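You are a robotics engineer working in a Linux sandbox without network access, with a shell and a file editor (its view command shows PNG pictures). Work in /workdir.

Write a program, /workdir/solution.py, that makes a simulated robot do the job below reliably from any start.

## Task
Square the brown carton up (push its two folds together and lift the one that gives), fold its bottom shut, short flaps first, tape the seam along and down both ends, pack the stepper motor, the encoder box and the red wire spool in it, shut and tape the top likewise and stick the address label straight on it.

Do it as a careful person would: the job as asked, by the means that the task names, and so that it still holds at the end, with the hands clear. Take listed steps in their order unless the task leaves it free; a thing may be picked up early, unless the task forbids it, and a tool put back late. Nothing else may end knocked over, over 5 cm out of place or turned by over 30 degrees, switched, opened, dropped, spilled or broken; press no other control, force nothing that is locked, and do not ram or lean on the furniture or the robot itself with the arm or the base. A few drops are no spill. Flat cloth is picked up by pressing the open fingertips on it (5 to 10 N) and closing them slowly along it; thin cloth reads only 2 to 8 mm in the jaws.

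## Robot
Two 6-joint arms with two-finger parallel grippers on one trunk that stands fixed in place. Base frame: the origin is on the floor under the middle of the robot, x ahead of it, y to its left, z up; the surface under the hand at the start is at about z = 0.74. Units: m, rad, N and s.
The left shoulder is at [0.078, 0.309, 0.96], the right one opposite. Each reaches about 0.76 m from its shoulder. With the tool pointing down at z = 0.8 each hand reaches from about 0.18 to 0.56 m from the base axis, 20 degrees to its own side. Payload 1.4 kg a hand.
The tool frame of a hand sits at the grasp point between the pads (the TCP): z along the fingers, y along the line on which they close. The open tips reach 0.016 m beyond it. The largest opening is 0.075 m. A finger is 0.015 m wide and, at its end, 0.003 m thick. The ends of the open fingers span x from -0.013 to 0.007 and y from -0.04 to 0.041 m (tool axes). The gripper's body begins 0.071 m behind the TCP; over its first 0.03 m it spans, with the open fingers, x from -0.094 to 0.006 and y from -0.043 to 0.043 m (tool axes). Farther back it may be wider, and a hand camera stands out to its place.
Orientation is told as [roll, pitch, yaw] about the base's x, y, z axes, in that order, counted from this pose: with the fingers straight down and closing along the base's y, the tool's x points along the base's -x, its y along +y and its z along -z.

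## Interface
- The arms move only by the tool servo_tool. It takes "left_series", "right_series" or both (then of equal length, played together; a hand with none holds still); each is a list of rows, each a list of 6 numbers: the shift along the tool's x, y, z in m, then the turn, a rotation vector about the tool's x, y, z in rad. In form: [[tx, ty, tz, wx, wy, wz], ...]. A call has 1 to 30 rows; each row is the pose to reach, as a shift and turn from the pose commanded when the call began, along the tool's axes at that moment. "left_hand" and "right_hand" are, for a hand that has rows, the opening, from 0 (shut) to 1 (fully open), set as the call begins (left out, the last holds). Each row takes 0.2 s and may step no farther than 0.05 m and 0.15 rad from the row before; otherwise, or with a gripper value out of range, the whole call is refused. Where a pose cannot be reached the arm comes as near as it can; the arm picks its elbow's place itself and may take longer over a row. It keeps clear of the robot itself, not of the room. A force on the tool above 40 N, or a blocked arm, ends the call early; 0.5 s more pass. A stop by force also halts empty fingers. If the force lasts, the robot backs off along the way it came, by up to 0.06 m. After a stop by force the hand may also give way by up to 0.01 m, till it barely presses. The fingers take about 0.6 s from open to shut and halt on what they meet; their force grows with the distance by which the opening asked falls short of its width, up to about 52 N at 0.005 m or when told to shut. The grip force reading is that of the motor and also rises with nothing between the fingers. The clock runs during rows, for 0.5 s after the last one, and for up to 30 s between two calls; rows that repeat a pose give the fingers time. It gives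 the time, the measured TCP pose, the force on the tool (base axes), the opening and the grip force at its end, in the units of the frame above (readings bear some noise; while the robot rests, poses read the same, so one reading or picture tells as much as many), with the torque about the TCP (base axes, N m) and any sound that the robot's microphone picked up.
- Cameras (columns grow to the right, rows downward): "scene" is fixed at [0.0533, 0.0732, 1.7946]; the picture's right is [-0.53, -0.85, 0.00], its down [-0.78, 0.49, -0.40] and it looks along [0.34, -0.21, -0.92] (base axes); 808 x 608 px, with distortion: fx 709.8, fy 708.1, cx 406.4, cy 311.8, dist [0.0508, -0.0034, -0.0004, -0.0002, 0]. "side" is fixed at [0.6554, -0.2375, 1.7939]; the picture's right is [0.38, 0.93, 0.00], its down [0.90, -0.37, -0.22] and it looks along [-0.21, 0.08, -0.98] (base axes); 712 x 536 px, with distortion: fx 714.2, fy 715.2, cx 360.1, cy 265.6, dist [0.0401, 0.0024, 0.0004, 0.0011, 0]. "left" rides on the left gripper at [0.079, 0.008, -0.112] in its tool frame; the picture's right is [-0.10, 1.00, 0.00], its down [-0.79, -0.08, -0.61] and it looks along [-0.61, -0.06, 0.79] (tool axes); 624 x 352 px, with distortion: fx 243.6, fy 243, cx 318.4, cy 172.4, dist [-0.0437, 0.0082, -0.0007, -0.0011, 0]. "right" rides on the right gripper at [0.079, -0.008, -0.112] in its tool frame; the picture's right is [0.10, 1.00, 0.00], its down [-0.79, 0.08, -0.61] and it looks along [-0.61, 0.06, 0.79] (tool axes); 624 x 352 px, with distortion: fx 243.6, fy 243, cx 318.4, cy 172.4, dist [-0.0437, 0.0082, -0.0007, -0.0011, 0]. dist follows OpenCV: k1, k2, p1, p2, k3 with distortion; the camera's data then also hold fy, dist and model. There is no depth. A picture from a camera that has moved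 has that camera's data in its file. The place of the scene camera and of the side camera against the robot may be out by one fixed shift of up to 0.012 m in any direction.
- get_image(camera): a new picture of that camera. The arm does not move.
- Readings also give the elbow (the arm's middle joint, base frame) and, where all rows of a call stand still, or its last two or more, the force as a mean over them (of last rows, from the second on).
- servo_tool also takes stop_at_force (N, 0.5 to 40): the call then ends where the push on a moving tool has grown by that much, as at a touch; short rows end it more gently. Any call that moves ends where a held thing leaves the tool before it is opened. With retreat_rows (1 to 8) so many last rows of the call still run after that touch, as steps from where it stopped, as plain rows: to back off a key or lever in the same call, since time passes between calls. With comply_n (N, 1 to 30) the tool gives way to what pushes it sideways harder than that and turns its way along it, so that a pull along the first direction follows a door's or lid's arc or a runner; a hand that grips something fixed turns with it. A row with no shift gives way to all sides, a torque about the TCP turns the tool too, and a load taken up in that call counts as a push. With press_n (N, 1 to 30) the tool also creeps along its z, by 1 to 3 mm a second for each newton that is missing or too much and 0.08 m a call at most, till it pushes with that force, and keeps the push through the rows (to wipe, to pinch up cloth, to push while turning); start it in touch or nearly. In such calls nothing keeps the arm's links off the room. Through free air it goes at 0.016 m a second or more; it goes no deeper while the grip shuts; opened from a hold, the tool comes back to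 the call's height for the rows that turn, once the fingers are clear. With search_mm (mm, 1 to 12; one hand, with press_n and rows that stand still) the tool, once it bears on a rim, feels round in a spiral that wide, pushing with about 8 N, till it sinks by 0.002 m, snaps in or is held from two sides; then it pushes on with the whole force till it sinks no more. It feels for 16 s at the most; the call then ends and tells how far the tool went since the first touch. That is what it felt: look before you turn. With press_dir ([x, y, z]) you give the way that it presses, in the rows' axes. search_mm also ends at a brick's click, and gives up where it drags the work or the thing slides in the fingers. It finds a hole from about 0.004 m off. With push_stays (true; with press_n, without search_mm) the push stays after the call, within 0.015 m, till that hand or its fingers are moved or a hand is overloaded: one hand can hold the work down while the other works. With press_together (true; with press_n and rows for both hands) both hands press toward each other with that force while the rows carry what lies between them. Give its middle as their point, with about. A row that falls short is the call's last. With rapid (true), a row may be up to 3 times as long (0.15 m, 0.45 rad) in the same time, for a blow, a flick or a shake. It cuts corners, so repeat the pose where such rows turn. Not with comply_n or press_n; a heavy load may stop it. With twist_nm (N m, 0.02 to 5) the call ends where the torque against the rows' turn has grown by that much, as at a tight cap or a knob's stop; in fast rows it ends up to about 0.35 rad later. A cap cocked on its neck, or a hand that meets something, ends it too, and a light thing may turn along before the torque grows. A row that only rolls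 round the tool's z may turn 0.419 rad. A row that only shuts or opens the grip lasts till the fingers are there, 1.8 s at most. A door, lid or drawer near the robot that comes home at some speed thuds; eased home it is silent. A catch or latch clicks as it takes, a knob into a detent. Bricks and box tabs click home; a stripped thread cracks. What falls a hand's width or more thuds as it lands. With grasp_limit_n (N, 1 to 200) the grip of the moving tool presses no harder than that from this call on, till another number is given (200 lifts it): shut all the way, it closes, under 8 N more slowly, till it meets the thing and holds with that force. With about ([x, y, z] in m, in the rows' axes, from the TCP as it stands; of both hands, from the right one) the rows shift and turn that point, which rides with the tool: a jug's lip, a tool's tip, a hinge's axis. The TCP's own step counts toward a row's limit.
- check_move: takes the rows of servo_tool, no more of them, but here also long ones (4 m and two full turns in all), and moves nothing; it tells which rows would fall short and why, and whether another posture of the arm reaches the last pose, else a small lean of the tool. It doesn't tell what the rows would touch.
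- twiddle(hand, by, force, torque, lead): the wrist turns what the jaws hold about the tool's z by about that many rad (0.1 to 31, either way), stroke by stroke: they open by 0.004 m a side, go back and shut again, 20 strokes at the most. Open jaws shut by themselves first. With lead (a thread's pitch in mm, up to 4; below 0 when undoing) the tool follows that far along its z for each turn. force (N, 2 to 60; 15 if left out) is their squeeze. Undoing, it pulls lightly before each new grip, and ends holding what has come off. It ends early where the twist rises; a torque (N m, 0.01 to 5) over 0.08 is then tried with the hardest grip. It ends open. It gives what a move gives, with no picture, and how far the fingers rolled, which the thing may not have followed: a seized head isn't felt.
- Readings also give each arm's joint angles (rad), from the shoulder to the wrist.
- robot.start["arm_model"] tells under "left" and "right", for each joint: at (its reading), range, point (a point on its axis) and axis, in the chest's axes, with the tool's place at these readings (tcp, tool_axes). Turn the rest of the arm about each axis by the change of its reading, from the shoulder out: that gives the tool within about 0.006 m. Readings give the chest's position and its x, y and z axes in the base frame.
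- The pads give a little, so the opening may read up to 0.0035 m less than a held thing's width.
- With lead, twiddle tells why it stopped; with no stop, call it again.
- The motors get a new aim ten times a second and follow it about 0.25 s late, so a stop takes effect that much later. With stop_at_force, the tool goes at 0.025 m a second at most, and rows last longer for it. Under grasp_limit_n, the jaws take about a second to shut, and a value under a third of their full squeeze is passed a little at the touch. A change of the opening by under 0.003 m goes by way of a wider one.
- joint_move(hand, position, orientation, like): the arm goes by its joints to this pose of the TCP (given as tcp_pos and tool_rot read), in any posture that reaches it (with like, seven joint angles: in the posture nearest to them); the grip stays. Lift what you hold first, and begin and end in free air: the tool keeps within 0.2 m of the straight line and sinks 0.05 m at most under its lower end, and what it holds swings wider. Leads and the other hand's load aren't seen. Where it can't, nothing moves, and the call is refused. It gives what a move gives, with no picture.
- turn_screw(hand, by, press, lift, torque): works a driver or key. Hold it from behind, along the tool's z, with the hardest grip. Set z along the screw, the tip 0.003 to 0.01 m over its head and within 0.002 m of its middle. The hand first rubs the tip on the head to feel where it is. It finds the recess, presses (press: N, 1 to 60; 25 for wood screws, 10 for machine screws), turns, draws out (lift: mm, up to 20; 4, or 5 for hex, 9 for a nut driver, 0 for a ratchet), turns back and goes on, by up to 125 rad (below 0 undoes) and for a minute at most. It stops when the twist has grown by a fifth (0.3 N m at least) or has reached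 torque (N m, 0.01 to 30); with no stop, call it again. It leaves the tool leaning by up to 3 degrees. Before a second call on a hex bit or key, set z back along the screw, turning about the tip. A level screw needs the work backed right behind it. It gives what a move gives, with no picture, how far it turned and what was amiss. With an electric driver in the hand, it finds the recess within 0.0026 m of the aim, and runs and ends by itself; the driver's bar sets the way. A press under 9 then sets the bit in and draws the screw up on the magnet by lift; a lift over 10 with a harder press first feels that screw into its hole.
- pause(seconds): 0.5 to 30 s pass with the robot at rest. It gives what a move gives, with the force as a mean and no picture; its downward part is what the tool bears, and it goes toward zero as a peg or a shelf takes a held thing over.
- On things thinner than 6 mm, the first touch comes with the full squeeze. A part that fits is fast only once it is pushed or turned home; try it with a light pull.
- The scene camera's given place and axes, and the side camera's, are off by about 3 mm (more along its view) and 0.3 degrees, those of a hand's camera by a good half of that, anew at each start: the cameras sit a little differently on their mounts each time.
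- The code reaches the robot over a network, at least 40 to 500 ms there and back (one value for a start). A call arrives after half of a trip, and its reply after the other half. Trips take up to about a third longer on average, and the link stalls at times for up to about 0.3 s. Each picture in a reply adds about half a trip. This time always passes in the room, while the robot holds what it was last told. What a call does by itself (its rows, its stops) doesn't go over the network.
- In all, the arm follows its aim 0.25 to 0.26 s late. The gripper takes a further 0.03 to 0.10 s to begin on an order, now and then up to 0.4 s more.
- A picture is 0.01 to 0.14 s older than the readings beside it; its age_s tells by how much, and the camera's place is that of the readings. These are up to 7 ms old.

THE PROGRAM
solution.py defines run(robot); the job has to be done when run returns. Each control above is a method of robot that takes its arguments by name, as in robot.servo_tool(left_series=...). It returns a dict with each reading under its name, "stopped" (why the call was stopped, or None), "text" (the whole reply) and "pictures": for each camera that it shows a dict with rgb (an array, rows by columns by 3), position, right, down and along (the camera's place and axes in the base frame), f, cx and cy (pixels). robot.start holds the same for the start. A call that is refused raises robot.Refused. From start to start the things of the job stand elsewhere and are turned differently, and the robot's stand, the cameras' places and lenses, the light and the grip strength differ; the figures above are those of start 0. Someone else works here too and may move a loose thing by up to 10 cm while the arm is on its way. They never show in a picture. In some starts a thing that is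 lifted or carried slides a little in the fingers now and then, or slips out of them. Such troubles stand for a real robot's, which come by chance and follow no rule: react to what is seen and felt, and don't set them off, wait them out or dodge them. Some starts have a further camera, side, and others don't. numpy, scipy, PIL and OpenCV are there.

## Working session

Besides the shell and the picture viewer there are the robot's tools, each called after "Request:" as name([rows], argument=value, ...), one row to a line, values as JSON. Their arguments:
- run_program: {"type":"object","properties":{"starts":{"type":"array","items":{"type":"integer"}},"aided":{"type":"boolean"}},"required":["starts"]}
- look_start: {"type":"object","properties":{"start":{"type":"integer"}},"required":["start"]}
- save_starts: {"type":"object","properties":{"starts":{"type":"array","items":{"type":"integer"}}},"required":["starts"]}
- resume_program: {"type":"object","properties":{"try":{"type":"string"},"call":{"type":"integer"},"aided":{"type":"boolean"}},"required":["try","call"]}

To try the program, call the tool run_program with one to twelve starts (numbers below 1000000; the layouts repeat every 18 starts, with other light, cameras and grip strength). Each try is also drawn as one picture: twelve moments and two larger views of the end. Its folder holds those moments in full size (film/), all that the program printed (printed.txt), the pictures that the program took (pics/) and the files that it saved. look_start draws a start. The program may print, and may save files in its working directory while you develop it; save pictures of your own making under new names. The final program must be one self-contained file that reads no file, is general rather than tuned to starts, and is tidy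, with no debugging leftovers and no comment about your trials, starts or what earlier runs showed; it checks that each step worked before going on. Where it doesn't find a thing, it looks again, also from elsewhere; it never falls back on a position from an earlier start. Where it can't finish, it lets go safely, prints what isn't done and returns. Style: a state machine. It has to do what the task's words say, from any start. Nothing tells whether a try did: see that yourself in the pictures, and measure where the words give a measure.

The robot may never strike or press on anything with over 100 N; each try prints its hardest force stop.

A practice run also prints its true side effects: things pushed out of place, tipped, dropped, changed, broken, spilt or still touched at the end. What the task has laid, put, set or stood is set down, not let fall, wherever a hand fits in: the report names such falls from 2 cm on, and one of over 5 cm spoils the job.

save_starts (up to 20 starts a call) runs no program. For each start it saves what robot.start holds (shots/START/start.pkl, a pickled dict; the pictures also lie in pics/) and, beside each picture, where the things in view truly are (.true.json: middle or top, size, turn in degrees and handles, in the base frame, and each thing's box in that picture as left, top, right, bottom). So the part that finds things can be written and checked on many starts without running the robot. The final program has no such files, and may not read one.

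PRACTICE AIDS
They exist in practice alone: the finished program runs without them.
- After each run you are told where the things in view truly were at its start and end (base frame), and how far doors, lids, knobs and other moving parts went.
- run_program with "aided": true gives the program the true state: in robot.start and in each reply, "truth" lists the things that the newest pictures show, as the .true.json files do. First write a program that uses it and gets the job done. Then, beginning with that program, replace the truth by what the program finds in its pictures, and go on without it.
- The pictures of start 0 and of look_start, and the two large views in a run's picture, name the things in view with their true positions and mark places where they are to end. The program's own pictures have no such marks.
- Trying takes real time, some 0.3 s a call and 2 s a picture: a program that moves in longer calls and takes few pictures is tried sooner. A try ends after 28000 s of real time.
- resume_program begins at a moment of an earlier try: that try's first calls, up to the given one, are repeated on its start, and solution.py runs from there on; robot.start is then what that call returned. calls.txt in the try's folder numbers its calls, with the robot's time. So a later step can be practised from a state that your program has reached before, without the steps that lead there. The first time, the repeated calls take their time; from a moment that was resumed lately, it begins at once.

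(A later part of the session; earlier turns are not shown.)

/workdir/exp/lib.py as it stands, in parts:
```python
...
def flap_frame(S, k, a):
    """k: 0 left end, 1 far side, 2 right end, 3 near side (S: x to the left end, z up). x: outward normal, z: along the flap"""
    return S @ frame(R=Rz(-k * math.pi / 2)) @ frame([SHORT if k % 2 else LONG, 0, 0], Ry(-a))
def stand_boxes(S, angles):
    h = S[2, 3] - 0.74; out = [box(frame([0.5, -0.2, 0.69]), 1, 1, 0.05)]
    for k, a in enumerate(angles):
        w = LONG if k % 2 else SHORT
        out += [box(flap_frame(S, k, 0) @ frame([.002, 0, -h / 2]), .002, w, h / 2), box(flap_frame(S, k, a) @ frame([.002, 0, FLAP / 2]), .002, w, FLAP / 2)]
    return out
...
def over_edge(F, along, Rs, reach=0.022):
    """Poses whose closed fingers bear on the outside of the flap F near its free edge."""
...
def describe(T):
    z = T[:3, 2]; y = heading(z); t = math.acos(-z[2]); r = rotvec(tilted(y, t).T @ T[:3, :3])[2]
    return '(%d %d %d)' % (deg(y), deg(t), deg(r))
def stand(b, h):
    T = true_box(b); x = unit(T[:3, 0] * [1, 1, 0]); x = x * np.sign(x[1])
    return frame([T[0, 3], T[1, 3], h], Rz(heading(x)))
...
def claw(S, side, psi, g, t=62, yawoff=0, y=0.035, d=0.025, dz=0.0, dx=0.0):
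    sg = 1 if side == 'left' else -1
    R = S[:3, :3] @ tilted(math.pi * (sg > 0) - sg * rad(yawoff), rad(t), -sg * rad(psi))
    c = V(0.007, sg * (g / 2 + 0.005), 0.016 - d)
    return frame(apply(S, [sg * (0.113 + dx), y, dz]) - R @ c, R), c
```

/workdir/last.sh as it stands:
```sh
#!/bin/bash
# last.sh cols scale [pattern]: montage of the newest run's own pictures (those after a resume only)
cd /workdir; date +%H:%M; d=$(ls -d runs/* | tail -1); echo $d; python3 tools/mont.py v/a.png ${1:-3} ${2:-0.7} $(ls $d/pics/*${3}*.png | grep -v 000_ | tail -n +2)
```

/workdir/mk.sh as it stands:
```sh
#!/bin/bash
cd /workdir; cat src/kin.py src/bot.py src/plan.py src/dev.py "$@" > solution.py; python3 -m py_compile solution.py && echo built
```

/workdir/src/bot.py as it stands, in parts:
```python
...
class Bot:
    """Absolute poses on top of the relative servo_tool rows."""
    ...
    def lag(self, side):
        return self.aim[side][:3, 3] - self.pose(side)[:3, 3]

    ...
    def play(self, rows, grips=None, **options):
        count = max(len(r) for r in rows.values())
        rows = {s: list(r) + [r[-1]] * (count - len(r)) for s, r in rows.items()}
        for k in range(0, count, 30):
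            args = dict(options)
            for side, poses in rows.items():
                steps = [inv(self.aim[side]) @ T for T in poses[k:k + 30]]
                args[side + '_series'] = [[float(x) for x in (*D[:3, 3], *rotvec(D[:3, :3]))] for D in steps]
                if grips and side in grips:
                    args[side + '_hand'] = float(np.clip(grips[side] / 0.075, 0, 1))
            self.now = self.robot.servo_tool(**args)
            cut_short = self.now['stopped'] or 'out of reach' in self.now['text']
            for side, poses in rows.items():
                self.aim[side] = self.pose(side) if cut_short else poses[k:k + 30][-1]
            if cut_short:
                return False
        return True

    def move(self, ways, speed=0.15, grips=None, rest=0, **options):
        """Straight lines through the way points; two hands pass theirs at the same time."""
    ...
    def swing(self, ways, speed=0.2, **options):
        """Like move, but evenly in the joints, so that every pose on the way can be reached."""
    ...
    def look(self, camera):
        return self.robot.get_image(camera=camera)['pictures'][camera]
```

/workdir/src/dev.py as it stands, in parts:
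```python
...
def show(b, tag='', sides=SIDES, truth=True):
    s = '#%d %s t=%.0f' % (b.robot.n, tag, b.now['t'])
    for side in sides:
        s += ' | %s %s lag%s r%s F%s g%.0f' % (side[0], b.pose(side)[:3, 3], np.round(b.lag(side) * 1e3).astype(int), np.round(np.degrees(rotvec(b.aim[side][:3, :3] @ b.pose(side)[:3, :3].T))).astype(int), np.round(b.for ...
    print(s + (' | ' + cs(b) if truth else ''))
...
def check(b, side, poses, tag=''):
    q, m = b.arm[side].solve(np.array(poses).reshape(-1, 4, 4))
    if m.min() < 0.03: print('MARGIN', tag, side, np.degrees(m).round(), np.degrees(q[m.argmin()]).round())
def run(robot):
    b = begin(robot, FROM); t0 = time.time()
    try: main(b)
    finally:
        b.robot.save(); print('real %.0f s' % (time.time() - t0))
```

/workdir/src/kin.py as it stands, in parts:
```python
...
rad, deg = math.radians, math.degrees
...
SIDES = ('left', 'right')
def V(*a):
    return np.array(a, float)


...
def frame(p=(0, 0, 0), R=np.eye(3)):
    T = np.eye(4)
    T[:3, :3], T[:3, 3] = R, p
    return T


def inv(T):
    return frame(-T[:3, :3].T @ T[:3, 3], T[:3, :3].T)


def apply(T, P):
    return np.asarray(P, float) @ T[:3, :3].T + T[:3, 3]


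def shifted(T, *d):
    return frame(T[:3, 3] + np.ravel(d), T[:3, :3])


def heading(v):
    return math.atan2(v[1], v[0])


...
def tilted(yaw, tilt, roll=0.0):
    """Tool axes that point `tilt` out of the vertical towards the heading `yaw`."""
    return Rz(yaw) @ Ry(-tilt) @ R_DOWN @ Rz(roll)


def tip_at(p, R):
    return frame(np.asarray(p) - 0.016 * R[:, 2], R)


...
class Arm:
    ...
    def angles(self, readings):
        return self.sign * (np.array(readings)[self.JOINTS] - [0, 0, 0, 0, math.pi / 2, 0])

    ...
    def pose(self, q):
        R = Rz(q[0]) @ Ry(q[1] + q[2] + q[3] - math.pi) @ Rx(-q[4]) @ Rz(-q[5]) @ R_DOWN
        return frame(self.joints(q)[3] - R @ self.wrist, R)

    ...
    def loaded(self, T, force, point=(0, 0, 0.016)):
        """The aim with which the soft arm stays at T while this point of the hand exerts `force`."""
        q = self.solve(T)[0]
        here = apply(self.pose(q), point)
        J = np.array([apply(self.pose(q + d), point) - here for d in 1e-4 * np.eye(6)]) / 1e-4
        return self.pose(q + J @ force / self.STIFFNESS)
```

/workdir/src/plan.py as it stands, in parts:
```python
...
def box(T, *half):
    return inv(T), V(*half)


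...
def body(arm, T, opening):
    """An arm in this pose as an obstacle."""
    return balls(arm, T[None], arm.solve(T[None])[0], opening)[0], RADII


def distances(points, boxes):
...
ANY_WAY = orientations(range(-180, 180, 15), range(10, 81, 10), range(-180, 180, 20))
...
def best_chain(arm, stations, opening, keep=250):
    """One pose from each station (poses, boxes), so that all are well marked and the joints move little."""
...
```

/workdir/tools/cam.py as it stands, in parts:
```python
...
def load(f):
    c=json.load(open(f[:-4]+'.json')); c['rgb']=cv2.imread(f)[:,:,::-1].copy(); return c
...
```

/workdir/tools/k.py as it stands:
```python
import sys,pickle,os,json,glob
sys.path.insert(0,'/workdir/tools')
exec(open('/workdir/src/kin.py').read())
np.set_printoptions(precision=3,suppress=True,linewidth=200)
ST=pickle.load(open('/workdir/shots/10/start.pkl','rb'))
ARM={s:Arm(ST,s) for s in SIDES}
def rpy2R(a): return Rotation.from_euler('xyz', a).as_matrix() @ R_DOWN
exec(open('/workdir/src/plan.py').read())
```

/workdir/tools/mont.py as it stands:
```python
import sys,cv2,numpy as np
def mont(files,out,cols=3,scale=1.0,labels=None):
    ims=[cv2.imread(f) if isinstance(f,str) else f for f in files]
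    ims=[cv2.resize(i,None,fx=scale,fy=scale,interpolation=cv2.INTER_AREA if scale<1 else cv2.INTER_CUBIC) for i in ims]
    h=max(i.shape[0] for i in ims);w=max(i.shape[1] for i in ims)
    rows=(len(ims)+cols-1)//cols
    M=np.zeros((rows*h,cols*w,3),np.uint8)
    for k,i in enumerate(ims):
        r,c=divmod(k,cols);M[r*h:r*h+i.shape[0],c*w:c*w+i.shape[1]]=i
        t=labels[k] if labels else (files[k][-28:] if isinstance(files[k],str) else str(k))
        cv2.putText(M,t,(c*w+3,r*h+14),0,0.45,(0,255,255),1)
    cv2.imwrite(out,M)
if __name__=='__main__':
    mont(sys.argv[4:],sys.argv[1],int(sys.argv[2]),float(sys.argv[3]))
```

Request:
resume_program(try="011_start10", call=65, aided=true)

```text
start 10: the program ran to its end; ended at 118 s after 14 calls; force stops 0; side effects: spares carton left bottom is still touched; picture: runs/016_start10/film.png
truly, at the start (base frame, m): brown carton middle [0.45, -0.11, 0.742], turned -90.0 degrees; stepper motor middle [0.615, 0.005, 0.77], turned -65.0 degrees; brown carton inside top [0.41, -0.11, 0.823], turned -90.0 degrees; encoder box middle [0.308, 0.22, 0.762], turned 65.0 degrees; red wire spool middle [0.505, 0.165, 0.759], turned 92.0 degrees; address label middle [0.575, 0.145, 0.815], turned -90.0 degrees; brown carton left bottom flap middle [0.368, -0.08, 0.748], turned to 0.0 degrees (shut 90.0, open 0.0); brown carton front bottom flap middle [0.364, -0.11, 0.742], turned to 0.0 degrees (shut 90.0, open 0.0); brown carton left wall middle [0.45, -0.08, 0.748], turned to 2.0 degrees (shut 90.0, open 0.0); brown carton back bottom flap middle [0.364, -0.27, 0.751], turned to 0.0 degrees (shut 90.0, open 0.0); brown carton right bottom flap middle [0.368, -0.3, 0.745], turned to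 -0.0 degrees (shut 90.0, open 0.0); brown carton back wall middle [0.45, -0.27, 0.751], turned to 178.0 degrees (shut 90.0, open 0.0); brown carton left top flap middle [0.532, -0.08, 0.748], turned to 0.0 degrees (shut 90.0, open 0.0); brown carton front top flap middle [0.536, -0.11, 0.742], turned to 0.0 degrees (shut 90.0, open 0.0); brown carton right wall middle [0.45, -0.3, 0.745], turned to 2.0 degrees (shut 90.0, open 0.0); brown carton back top flap middle [0.536, -0.27, 0.751], turned to 0.0 degrees (shut 90.0, open 0.0)
truly, at the end (base frame, m): brown carton middle [0.422, -0.078, 0.882], turned -105.0 degrees; stepper motor middle [0.625, 0.011, 0.77], turned -80.0 degrees; brown carton inside top [0.503, -0.093, 0.921], turned -105.0 degrees; encoder box middle [0.308, 0.22, 0.762], turned 65.0 degrees; red wire spool middle [0.505, 0.165, 0.759], turned 92.0 degrees; address label middle [0.576, 0.145, 0.815], turned -90.0 degrees; brown carton left bottom flap middle [0.519, -0.028, 0.905], turned to 99.6 degrees (shut 90.0, open 0.0); brown carton front bottom flap middle [0.445, -0.07, 0.962], turned to 29.0 degrees (shut 90.0, open 0.0); brown carton right wall middle [0.472, -0.209, 0.901], turned to 87.6 degrees (shut 90.0, open 0.0); brown carton left wall middle [0.529, 0.004, 0.864], turned to 87.6 degrees (shut 90.0, open 0.0); brown carton right bottom flap middle [0.486, -0.163, 0.942], turned to 80.5 degrees (shut 90.0, open 0.0); brown carton right top flap middle [0.467, -0.222, 0.819], turned to -0.0 degrees (shut 90.0, open 0.0); brown carton back bottom flap middle [0.583, -0.113, 0.968], turned to -0.0 degrees (shut 90.0, open 0.0); brown carton left top flap middle [0.525, -0.01, 0.783], turned to 1.2 degrees (shut 90.0, open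 0.0); brown carton front top flap middle [0.418, -0.091, 0.797], turned to -0.1 degrees (shut 90.0, open 0.0); brown carton back wall middle [0.578, -0.127, 0.882], turned to 92.4 degrees (shut 90.0, open 0.0)
truly, parts that move: brown carton left bottom flap turns from 90 (shut) to 0 (open) degrees: 0 at the start, 0 to 116.1 on the way, 99.6 at the end; brown carton front bottom flap turns from 90 (shut) to 0 (open) degrees: 0 at the start, 0 to 46.8 on the way, 29 at the end; brown carton left wall turns from 90 (shut) to 0 (open) degrees: 2 at the start, 2 to 89.2 on the way, 87.6 at the end; brown carton back bottom flap turns from 90 (shut) to 0 (open) degrees: 0 at the start, 0 to 0 on the way, -0 at the end; brown carton right bottom flap turns from 90 (shut) to 0 (open) degrees: -0 at the start, -0 to 117.4 on the way, 80.5 at the end; brown carton back wall turns from 90 (shut) to 0 (open) degrees: 178 at the start, 90.8 to 178 on the way, 92.4 at the end; brown carton left top flap turns from 90 (shut) to 0 (open) degrees: 0 at the start, 0 to 1.2 on the way, 1.2 at the end; brown carton front top flap turns from 90 (shut) to 0 (open) degrees: 0 at the start, -9.3 to 3 on the way, -0.1 at the end
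#67 pinned t=108 | l [ 0.414 -0.035  0.925] lag[-34  28 -68] r[11 13  3] F[ 2  0 13] g74 | r [ 0.383 -0.219  0.917] lag[-31  -8 -33] r[-4 12 -2] F[ 2  0 10] g75 | C[0.387, -0.124, 0.866] y-100 t90 bb:0 fb:0 ft:3 lb:116 lt:1 rb:117 rt:0 rw:88 
#69 claw 35 t=110 | l [ 0.425 -0.043  0.934] lag[-28  25 -65] r[11 13  4] F[-6  6 12] g74 | r [ 0.397 -0.217  0.929] lag[-26  -8 -34] r[-4 11 -2] F[ 4 -1 10] g75 | C[0.391, -0.125, 0.866] y-100 t90 bb:0 fb:9 ft:0 lb:114 lt:1 rb:114 rt:0 rw:88 
#70 claw 45 t=111 | l [ 0.435 -0.045  0.933] lag[-21  24 -64] r[10 11  4] F[-1  0 11] g60 | r [ 0.408 -0.22   0.929] lag[-21 -10 -35] r[-4 10 -3] F[-3  2 11] g60 | C[0.397, -0.126, 0.866] y-101 t90 bb:0 fb:21 ft:-4 lb:112 lt:1 rb:113 rt:0 rw:89 
#72 claw 55 t=113 | l [ 0.442 -0.046  0.928] lag[-13  24 -63] r[10  9  5] F[-2  0 12] g45 | r [ 0.412 -0.22   0.927] lag[-11 -16 -38] r[-7  6 -2] F[-2  4  9] g44 | C[0.407, -0.128, 0.866] y-100 t90 bb:0 fb:31 ft:-7 lb:111 lt:1 rb:111 rt:0 rw:88 
#73 claw 65 t=114 | l [ 0.44  -0.046  0.925] lag[  1  26 -65] r[11  4  5] F[-1 -2 11] g30 | r [ 0.415 -0.22   0.924] lag[ -4 -21 -41] r[-8  4 -2] F[-2  5 10] g30 | C[0.411, -0.129, 0.866] y-99 t90 bb:0 fb:43 ft:-9 lb:105 lt:1 rb:108 rt:0 rw:87 
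#74 STOPPED stopped in row 2 (left hand): the held thing left the tool; the commanded pose is now the measured one
#74 claw 70 t=115 | l [ 0.441 -0.047  0.931] lag[0 0 0] r[0 0 0] F[ 8 -2  0] g23 | r [ 0.417 -0.217  0.931] lag[0 0 0] r[0 0 0] F[ 2 -2  1] g21 | C[0.415, -0.127, 0.868] y-99 t90 bb:0 fb:45 ft:0 lb:96 lt:1 rb:96 rt:0 rw:87 
#77 open t=116 | l [ 0.445 -0.054  0.941] lag[4 8 0] r[0 0 0] F[-7  1  1] g60 | r [ 0.418 -0.213  0.943] lag[ 1 -7 -2] r[-1 -1  0] F[1 3 2] g60 | C[0.418, -0.128, 0.866] y-99 t90 bb:0 fb:30 ft:-1 lb:104 lt:1 rb:102 rt:0 rw:89 
#78 out t=118 | l [0.461 0.008 0.946] lag[-2  5  2] r[-1  0 -1] F[-2 -1  2] g60 | r [ 0.409 -0.279  0.944] lag[0 0 4] r[ 3 -1  1] F[-4  5 -2] g60 | C[0.422, -0.078, 0.882] y-105 t90 bb:0 fb:29 ft:0 lb:99 lt:1 rb:80 rt:0 rw:87 
real 29 s
```

```bash
cd /workdir; ./last.sh 3 0.7; grep -v '^#\|truly' runs/016_start10/printed.txt | head; tail -5 runs/016_start10/calls.txt | cut -c1-300
```

```text
17:00
runs/016_start10
real 29 s
75 115.2 s get_image
76 115.3 s get_image
77 116.5 s servo_tool
78 117.9 s servo_tool
79 117.9 s get_image
```

View /workdir/v/a.png

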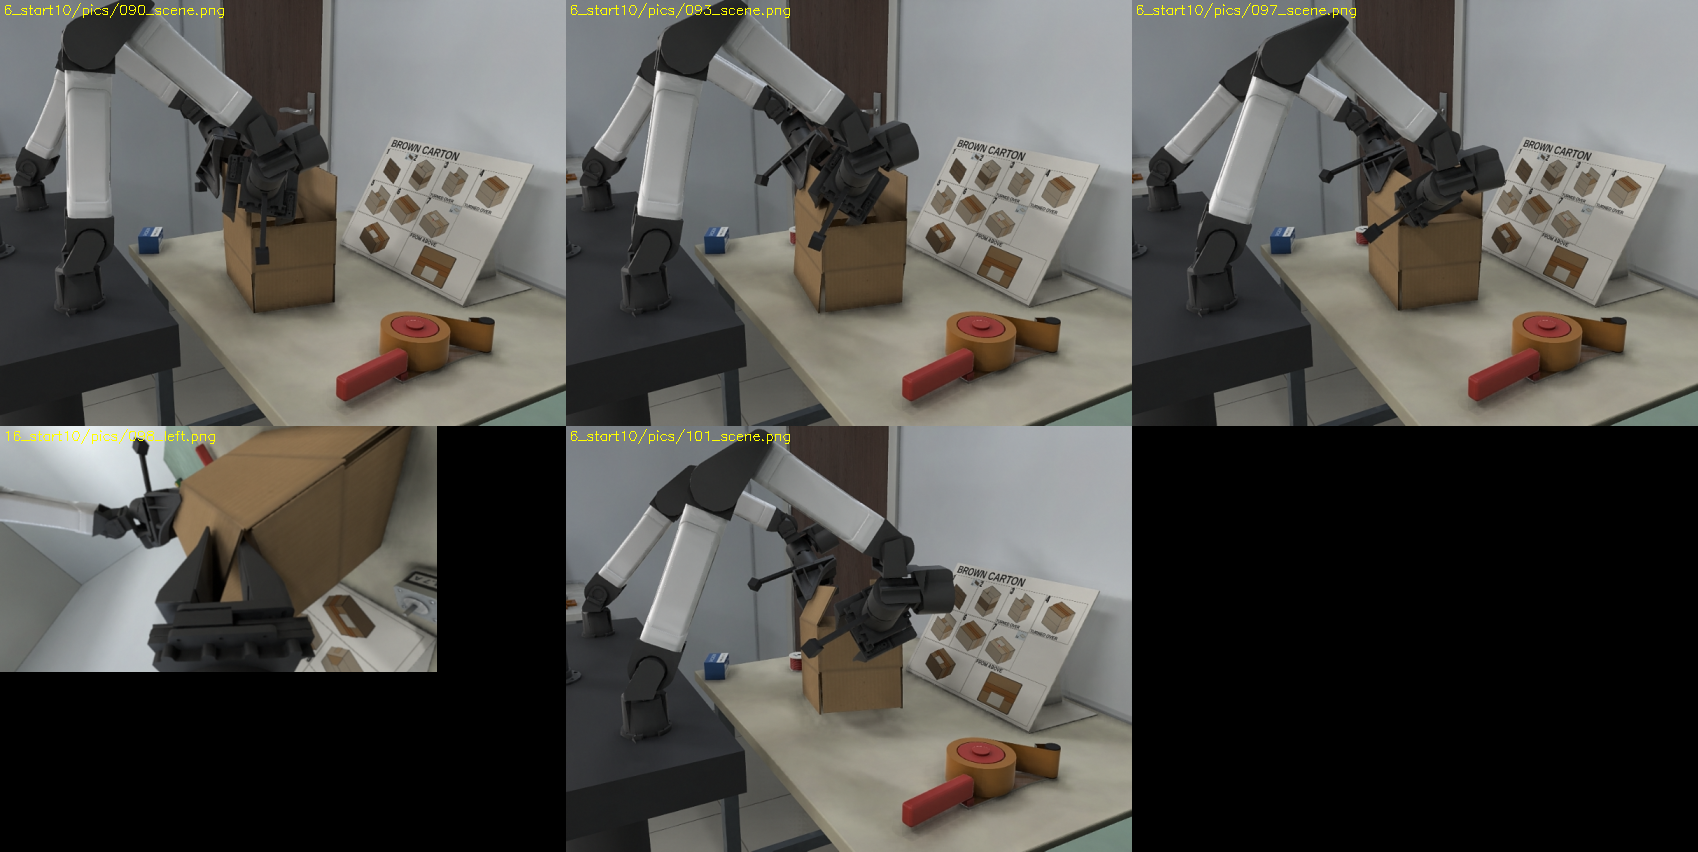

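```bash
cd /workdir; cat >> exp/lib.py <<'E'
def stroke(arm, S, k, along, angles, others, extra, ways=None):
    st = []
    for i, a in enumerate([angles[0]] + list(angles)):
        fl = list(others); fl[k] = rad(a)
        F = flap_frame(S, k, fl[k])
        if i == 0: F = F @ frame([0.03, 0, 0.005])
        st.append((over_edge(F, along, ANY_WAY if ways is None else ways), stand_boxes(S, fl) + extra))
    P, m = best_chain(arm, st, 0); print('stroke', k, '%.2f' % m, ''.join(describe(T) for T in P))
    return P
E
cat > exp/e16.py <<'E'
FROM=(11,65)
def main(b):
    S = stand(b, 0.911)
    def at(s, psi, g, f=0, **k):
        T, c = claw(S, s, psi, g, yawoff=-8, **k); T = b.arm[s].loaded(T, V(0, 0, -f), c); check(b, s, [T], 'claw')
        return T
    L = lambda psi, g, f=0, **k: at('left', psi, g, f, **{'y': 0.03, **k})
    R = lambda f=0, **k: at('right', 0, 0, f, y=-0.035, **k)
    b.swing({'left': [shifted(b.aim['left'], 0, 0.04, 0), L(15, .075, dz=.03, dx=.05)], 'right': [shifted(b.aim['right'], 0, -0.04, 0), R(dz=.03, dx=.05)]}, grips={'left': .075, 'right': 0})
    b.move({'left': [L(15, .075, dz=.02), L(15, .075), L(15, .075, 12)], 'right': [R(dz=.02), R(), R(12)]}, 0.08, rest=1); show(b, 'pinned')
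    for psi, g, y in ((45, .075, .03), (70, .065, .025), (85, .05, .02), (90, .04, .02)):
        b.move({'left': L(psi, g, 12, y=y)}, 0.1, grips={'left': g}, rest=1); show(b, 'claw %d' % psi, ['left'])
    b.look('scene'); b.look('left')
    b.move({'left': L(80, .075, 2, y=.02)}, 0.1, grips={'left': .075}, rest=1); show(b, 'open', ['left'])
    b.move({'left': L(80, .075, 0, y=.02, dz=.005, dx=.085)}, 0.1); show(b, 'out', ['left']); b.look('scene')
    S = stand(b, 0.911)
    PL = stroke(b.arm['left'], S, 3, -0.02, (25, 45, 65, 90), [1.5, 0, 1.5, 0], [body(b.arm['right'], b.pose('right'), 0)])
    b.swing({'left': [shifted(b.aim['left'], -0.03, 0, 0.05), shifted(PL[0], -0.02, 0.02, 0.02), PL[0]]}, grips={'left': 0})
    b.move({'left': PL[1:3]}, 0.08, rest=1); show(b, 'n45', ['left'])
    b.move({'left': PL[3:] + [b.arm['left'].loaded(PL[-1], V(0, 0, -14))]}, 0.08, rest=1); show(b, 'flat', ['left']); b.look('scene')
    b.move({'right': [R(dz=.005), R(dz=.03, dx=.05), R(dz=.1, dx=.05)]}); show(b, 'rout', [])
    S = stand(b, 0.911)
    PR = stroke(b.arm['right'], S, 1, -0.03, (0, 20, 40, 60, 80, 90), [1.57, 0, 1.57, 1.57], [body(b.arm['left'], b.pose('left'), 0)])
    b.swing({'right': [shifted(PR[0], 0, 0, 0.03), PR[0]]}, grips={'right': 0}); b.look('scene')
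    b.move({'right': PR[1:4]}, 0.08, rest=1); show(b, 'far40', ['right'])
    b.move({'right': PR[4:] + [b.arm['right'].loaded(PR[-1], V(0, 0, -8))]}, 0.08, rest=1); show(b, 'far flat'); b.look('scene')
    b.move({'left': PL[::-1][:3] + [shifted(PL[2], -0.02, 0, 0.04)], 'right': PR[::-1][:4] + [shifted(PR[3], 0, 0, 0.04)]}, 0.15, rest=1); show(b, 'free', [])
    b.look('scene')
E
./mk.sh exp/lib.py exp/e16.py
```

```text
built
```

Request:
resume_program(try="011_start10", call=65, aided=true)

```text
start 10: the program ran to its end; ended at 141 s after 23 calls; force stops 0; side effects: none; picture: runs/017_start10/film.png
truly, at the start (base frame, m): brown carton middle [0.45, -0.11, 0.742], turned -90.0 degrees; stepper motor middle [0.615, 0.005, 0.77], turned -65.0 degrees; brown carton inside top [0.41, -0.11, 0.823], turned -90.0 degrees; encoder box middle [0.308, 0.22, 0.762], turned 65.0 degrees; red wire spool middle [0.505, 0.165, 0.759], turned 92.0 degrees; address label middle [0.575, 0.145, 0.815], turned -90.0 degrees; brown carton left bottom flap middle [0.368, -0.08, 0.748], turned to 0.0 degrees (shut 90.0, open 0.0); brown carton front bottom flap middle [0.364, -0.11, 0.742], turned to 0.0 degrees (shut 90.0, open 0.0); brown carton left wall middle [0.45, -0.08, 0.748], turned to 2.0 degrees (shut 90.0, open 0.0); brown carton back bottom flap middle [0.364, -0.27, 0.751], turned to 0.0 degrees (shut 90.0, open 0.0); brown carton right bottom flap middle [0.368, -0.3, 0.745], turned to -0.0 degrees (shut 90.0, open 0.0); brown carton back wall middle [0.45, -0.27, 0.751], turned to 178.0 degrees (shut 90.0, open 0.0); brown carton left top flap middle [0.532, -0.08, 0.748], turned to 0.0 degrees (shut 90.0, open 0.0); brown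 carton front top flap middle [0.536, -0.11, 0.742], turned to 0.0 degrees (shut 90.0, open 0.0); brown carton right wall middle [0.45, -0.3, 0.745], turned to 2.0 degrees (shut 90.0, open 0.0); brown carton back top flap middle [0.536, -0.27, 0.751], turned to 0.0 degrees (shut 90.0, open 0.0)
truly, at the end (base frame, m): brown carton middle [0.422, -0.122, 0.866], turned -110.0 degrees; stepper motor middle [0.625, 0.011, 0.77], turned -80.0 degrees; brown carton inside top [0.499, -0.15, 0.906], turned -110.0 degrees; encoder box middle [0.308, 0.22, 0.762], turned 65.0 degrees; red wire spool middle [0.505, 0.165, 0.759], turned 92.0 degrees; address label middle [0.576, 0.145, 0.815], turned -90.0 degrees; brown carton front bottom flap middle [0.443, -0.129, 0.946], turned to 33.3 degrees (shut 90.0, open 0.0); brown carton back bottom flap middle [0.579, -0.172, 0.953], turned to -1.3 degrees (shut 90.0, open 0.0); brown carton left bottom flap middle [0.526, -0.08, 0.914], turned to 82.0 degrees (shut 90.0, open 0.0); brown carton right bottom flap middle [0.474, -0.213, 0.909], turned to 88.4 degrees (shut 90.0, open 0.0); brown carton left wall middle [0.538, -0.042, 0.866], turned to 92.2 degrees (shut 90.0, open 0.0); brown carton right wall middle [0.462, -0.252, 0.866], turned to 92.2 degrees (shut 90.0, open 0.0); brown carton front top flap middle [0.422, -0.122, 0.78], turned to 0.2 degrees (shut 90.0, open 0.0); brown carton back wall middle [0.578, -0.172, 0.866], turned to 87.8 degrees (shut 90.0, open 0.0); brown carton left top flap middle [0.538, -0.042, 0.784], turned to 1.2 degrees (shut 90.0, open 0.0); brown carton right top flap middle [0.462, -0.252, 0.784], turned to -0.0 degrees (shut 90.0, open 0.0)
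truly, parts that move: brown carton left bottom flap turns from 90 (shut) to 0 (open) degrees: 0 at the start, 0 to 116.3 on the way, 82 at the end; brown carton front bottom flap turns from 90 (shut) to 0 (open) degrees: 0 at the start, 0 to 69.4 on the way, 33.3 at the end; brown carton left wall turns from 90 (shut) to 0 (open) degrees: 2 at the start, 2 to 92.3 on the way, 92.2 at the end; brown carton back bottom flap turns from 90 (shut) to 0 (open) degrees: 0 at the start, -1.3 to 0 on the way, -1.3 at the end; brown carton right bottom flap turns from 90 (shut) to 0 (open) degrees: -0 at the start, -0 to 119.1 on the way, 88.4 at the end; brown carton back wall turns from 90 (shut) to 0 (open) degrees: 178 at the start, 87.7 to 178 on the way, 87.8 at the end; brown carton left top flap turns from 90 (shut) to 0 (open) degrees: 0 at the start, 0 to 1.2 on the way, 1.2 at the end; brown carton front top flap turns from 90 (shut) to 0 (open) degrees: 0 at the start, -1.8 to 2.5 on the way, 0.2 at the end
#67 pinned t=108 | l [ 0.421 -0.036  0.924] lag[-36  28 -68] r[11 14  3] F[-1  1 11] g74 | r [ 0.482 -0.246  0.909] lag[-24 -11 -45] r[-5  9 -1] F[ 2 -1 11] g0 | C[0.387, -0.122, 0.866] y-99 t90 bb:0 fb:0 ft:2 lb:116 lt:1 rb:119 rt:0 rw:88 
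#68 claw 45 t=110 | l [ 0.436 -0.045  0.938] lag[-23  21 -65] r[10 12  4] F[-5  3 12] g74 | C[0.39, -0.123, 0.866] y-99 t90 bb:0 bt:1 fb:22 lb:113 lt:1 rb:119 rt:0 rw:88 
#69 claw 70 t=112 | l [ 0.45  -0.049  0.941] lag[ -4  17 -67] r[10  6  4] F[-1  3 12] g64 | C[0.392, -0.123, 0.866] y-100 t90 bb:0 bt:2 fb:43 lb:109 lt:1 rb:119 rt:0 rw:89 
#70 claw 85 t=114 | l [ 0.462 -0.049  0.933] lag[  4  19 -68] r[10  3  4] F[-2  1 12] g49 | C[0.393, -0.123, 0.866] y-100 t90 bb:0 bt:2 fb:62 lb:107 lt:1 rb:118 rt:0 rw:89 
#71 claw 90 t=114 | l [ 0.464 -0.049  0.929] lag[  5  21 -70] r[11  4  5] F[ 0 -1 12] g39 | C[0.393, -0.123, 0.866] y-100 t90 bb:0 bt:2 fb:69 lb:105 lt:1 rb:118 rt:0 rw:89 
#74 open t=116 | l [ 0.463 -0.057  0.952] lag[  5   6 -19] r[ 4 -1  2] F[ 7 -3  1] g75 | C[0.394, -0.123, 0.866] y-100 t90 bb:0 bt:2 fb:40 lb:99 lt:1 rb:118 rt:0 rw:89 
#75 out t=118 | l [0.482 0.028 0.953] lag[ 0  3 -3] r[0 0 0] F[-7  0 -1] g75 | C[0.394, -0.118, 0.866] y-100 t90 bb:0 bt:1 fb:33 lb:88 lt:1 rb:118 rt:0 rw:87 
stroke 3 1.00 (-29 40 80)(-29 40 80)(-29 40 80)(-29 40 80)(-29 40 80)
#78 n45 t=125 | l [ 0.423 -0.103  0.974] lag[ 2  0 -5] r[0 0 0] F[-2  1  1] g0 | C[0.399, -0.119, 0.866] y-103 t90 bb:0 bt:1 fb:35 ft:0 lb:85 rb:118 rt:0 rw:90 
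#79 STOPPED stopped in row 12 (left hand): the arm was blocked (hand on something outside); the commanded pose is now the measured one
#79 flat t=128 | l [ 0.453 -0.114  0.967] lag[0 0 0] r[0 0 0] F[ 1 -1  1] g0 | C[0.425, -0.123, 0.866] y-110 t90 bb:-1 bt:2 fb:44 ft:-1 lb:84 rb:96 rt:0 rw:92 
#81 rout t=131 | C[0.424, -0.123, 0.866] y-110 t90 bb:-1 fb:44 ft:-1 lb:84 lt:1 rb:95 rt:0 rw:92 
stroke 1 0.94 (29 29 -80)(14 19 -100)(29 19 -80)(44 19 -60)(59 19 -40)(75 19 -20)(75 19 -20)
#84 far40 t=136 | r [ 0.538 -0.193  1.033] lag[ -5  -3 -58] r[-4 11 -2] F[5 1 4] g0 | C[0.424, -0.123, 0.866] y-110 t90 bb:-1 fb:43 ft:-1 lb:84 lt:1 rb:88 rt:0 rw:92 
#85 far flat t=139 | l [ 0.452 -0.113  0.966] lag[ 2 -1  2] r[ 0 -1  0] F[-1  0  0] g0 | r [ 0.516 -0.185  0.961] lag[-20  -9 -56] r[-5 11 -2] F[-1  0 -1] g0 | C[0.424, -0.123, 0.866] y-110 t90 bb:-1 bt:2 fb:43 ft:-1 lb:84 rb:88 rt:0 rw:92 
#87 free t=141 | C[0.422, -0.122, 0.866] y-110 t90 bb:-1 fb:33 ft:0 lb:82 lt:1 rb:88 rt:0 rw:92 
real 56 s
```

```bash
cd /workdir; ./last.sh 4 0.55
```

```text
17:03
runs/017_start10
```

View /workdir/v/a.png

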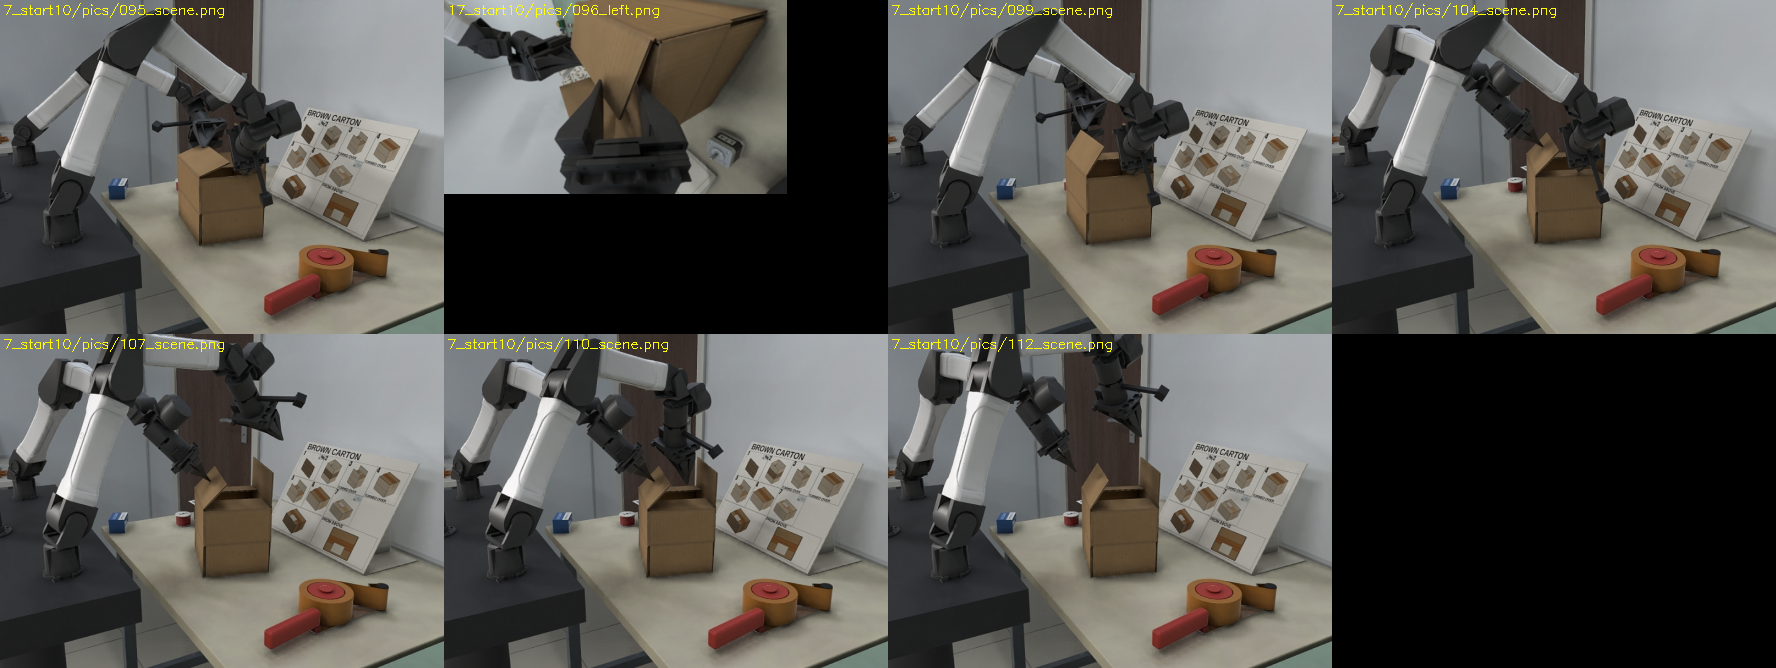

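```bash
cd /workdir; cat > tools/st.py <<'E'
exec(open('/workdir/tools/k.py').read()); exec(open('/workdir/src/bot.py').read()); exec(open('/workdir/src/dev.py').read().split('def run(robot)')[0]); exec(open('/workdir/exp/lib.py').read())
def state(n, call):
    log, st = pickle.load(open(glob.glob('/workdir/runs/%03d_*/state.pkl' % n)[0], 'rb'))
    class R: pass
    r = R(); r.start = dict(st); r.start.update(log[call]['last']); r.truth = log[call]['truth']; r.fresh = r.truth; r.n = call
    b = Bot(r); b.aim = log[call]['cmd']; b.extra = pickle.loads(log[call]['extra']); return b
E
python3 - <<'E'
exec(open('/workdir/tools/st.py').read())
for c in (75,78,79,81):
    b=state(17,c); S=stand(b,.911); T=b.robot.truth
    print(c,S[:3,3],deg(heading(S[:3,0])),{k:(T[k].get('pivot'),T[k]['centre'],T[k].get('now')) for k in ('front bottom flap','left bottom flap')})
    F=flap_frame(S,3,rad(T['front bottom flap']['now']))
    for s in SIDES:
        P,r=body(b.arm[s],b.pose(s),0); d=distances(P,[box(F@frame([.002,0,.04]),.002,.11,.04)])-r
        print(' ',s,apply(inv(S),apply(b.pose(s),[0,0,.016])),'gap',d.min().round(4),d.argmin(), apply(inv(F),P[d.argmin()]))
print(T['front bottom flap'])
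E
```

```text
75 [ 0.474 -0.136  0.911] 79.50852298766841 {'front bottom flap': ([0.394, -0.118, 0.912], [0.416, -0.122, 0.946], 33.8), 'left bottom flap': ([0.494, -0.026, 0.908], [0.485, -0.066, 0.909], 88.4)}
  left [0.149 0.019 0.034] gap 0.0446 2 [-0.026 -0.15   0.063]
  right [-0.091 -0.033 -0.01 ] gap 0.0294 25 [-0.022  0.141  0.1  ]
78 [ 0.479 -0.137  0.911] 76.59543743709621 {'front bottom flap': ([0.399, -0.119, 0.912], [0.422, -0.125, 0.945], 35.4), 'left bottom flap': ([0.504, -0.028, 0.908], [0.495, -0.068, 0.912], 85.1)}
  left [0.017 0.052 0.051] gap 0.0012 3 [ 0.008 -0.022  0.061]
  right [-0.089 -0.033 -0.01 ] gap 0.0298 25 [-0.021  0.142  0.102]
79 [ 0.502 -0.148  0.911] 69.99456464855503 {'front bottom flap': ([0.425, -0.123, 0.912], [0.451, -0.132, 0.941], 44.5), 'left bottom flap': ([0.541, -0.042, 0.908], [0.528, -0.081, 0.912], 84.3)}
  left [0.013 0.046 0.045] gap 0.0032 2 [ 0.01  -0.017  0.053]
  right [-0.076 -0.026  0.001] gap 0.0222 25 [0.003 0.136 0.105]
81 [ 0.502 -0.147  0.911] 69.99456464855503 {'front bottom flap': ([0.424, -0.123, 0.912], [0.451, -0.132, 0.941], 44.1), 'left bottom flap': ([0.541, -0.042, 0.908], [0.528, -0.081, 0.912], 84.2)}
  left [0.013 0.047 0.043] gap 0.002 3 [ 0.009 -0.018  0.057]
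  right [-0.127 -0.027  0.133] gap 0.0869 3 [0.015 0.132 0.167]
{'name': 'brown carton front bottom flap', 'centre': [0.451, -0.132, 0.941], 'handles': [[0.484, -0.106, 0.965]], 'moves': 'turns', 'axis': [0.34, 0.94, 0.0], 'pivot': [0.424, -0.123, 0.912], 'now': 44.1, 'shut_open': [90.0, 0.0]}
```

View /workdir/runs/017_start10/pics/104_scene.png

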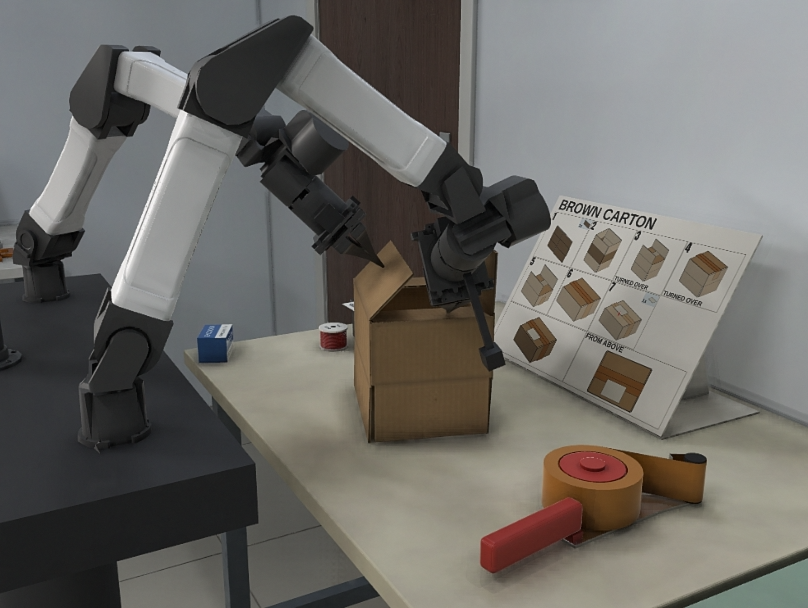

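```bash
cd /workdir; python3 - <<'E'
s=open('src/bot.py').read()
s=s.replace("""                self.aim[side] = self.pose(side) if cut_short else poses[k:k + 30][-1]
            if cut_short:
                return False
""","""                self.aim[side] = self.pose(side) if cut_short else poses[k:k + 30][-1]
            if self.now['stopped']:
                self.aim = {s: self.pose(s) for s in SIDES}
            if cut_short:
                return False
""")
open('src/bot.py','w').write(s)
E
cat > exp/e17.py <<'E'
FROM=(11,65)
def main(b):
    S = stand(b, 0.911)
    def at(s, psi, g, f=0, **k):
        T, c = claw(S, s, psi, g, yawoff=-8, **k); T = b.arm[s].loaded(T, V(0, 0, -f), c); check(b, s, [T], 'claw')
        return T
    R = lambda psi, g, f=0, **k: at('right', psi, g, f, **{'y': 0.03, **k})
    L = lambda f=0, **k: at('left', 0, 0, f, y=-0.035, **k)
    def tip(x, y, z, f=0, psi=0, t=45):
        T = tip_at(apply(S, [x, y, z]), S[:3, :3] @ tilted(math.pi + rad(8), rad(t), -rad(psi)))
        T = b.arm['left'].loaded(T, V(0, 0, -f)); check(b, 'left', [T], 'tip'); return T
    b.swing({'right': [shifted(b.aim['right'], 0, -0.04, 0), R(15, .075, dz=.03, dx=.05)], 'left': [shifted(b.aim['left'], 0, 0.04, 0), L(dz=.03, dx=.05)]}, grips={'right': .075, 'left': 0})
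    b.move({'right': [R(15, .075, dz=.02), R(15, .075), R(15, .075, 12)], 'left': [L(dz=.02), L(), L(12)]}, 0.08, rest=1); show(b, 'pinned')
    for psi, g, y in ((45, .075, .03), (70, .065, .025), (85, .05, .02), (90, .04, .02)):
        b.move({'right': R(psi, g, 12, y=y)}, 0.1, grips={'right': g}, rest=1); show(b, 'claw %d' % psi, ['right'])
    b.look('scene')
    b.move({'left': [L(), L(dz=.07, dx=.01), tip(.06, .02, .07), tip(.02, .025, .05)]}, 0.15); show(b, 'left over', ['left'])
    b.move({'left': [tip(.02, .025, .028), tip(.02, .025, .028, 5)]}, 0.1, rest=1); show(b, 'left on', ['left'])
    b.move({'right': R(90, .065, 0, y=.02, dz=.004)}, 0.1, grips={'right': .065}, rest=1); show(b, 'open', ['right'])
    b.move({'right': R(90, .065, 0, y=.02, dz=.004, dx=.08)}, 0.1); show(b, 'out', ['right']); b.look('scene')
    b.move({'left': [tip(.02, .025, .006, 5), tip(.02, .025, .006, 13)]}, 0.1, rest=1); show(b, 'flat', ['left'])
    S = stand(b, 0.911)
    PR = stroke(b.arm['right'], S, 1, -0.045, (0, 20, 40, 60, 80, 90), [1.57, 0, 1.57, 1.57], [body(b.arm['left'], b.pose('left'), 0)])
    b.swing({'right': [shifted(b.aim['right'], 0, 0, 0.1), shifted(PR[0], 0, -0.03, 0.05), PR[0]]}, grips={'right': 0}); b.look('scene')
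    b.move({'right': PR[1:4]}, 0.08, rest=1); show(b, 'far40', ['right'])
    b.move({'right': PR[4:] + [b.arm['right'].loaded(PR[-1], V(0, 0, -10))]}, 0.08, rest=1); show(b, 'far flat'); b.look('scene')
    b.move({'left': [tip(.02, .025, .006), tip(.03, .03, .09)]}, 0.15, rest=1); show(b, 'left up', [])
    b.move({'right': PR[::-1][:4] + [shifted(PR[3], 0, -0.03, 0.05)]}, 0.15, rest=1); show(b, 'free', [])
    b.look('scene'); S = stand(b, 0.911)
    b.move({'left': tip(.04, 0, .08)}, grips={'left': .075}, rest=1)
    for f in (0, 6, 10, 14):
        b.move({'left': tip(.04, 0, .03 if f == 0 else .015, f)}, 0.1, rest=1); show(b, 'both', ['left'])
    b.look('scene')
E
./mk.sh exp/lib.py exp/e17.py
```

```text
built
```

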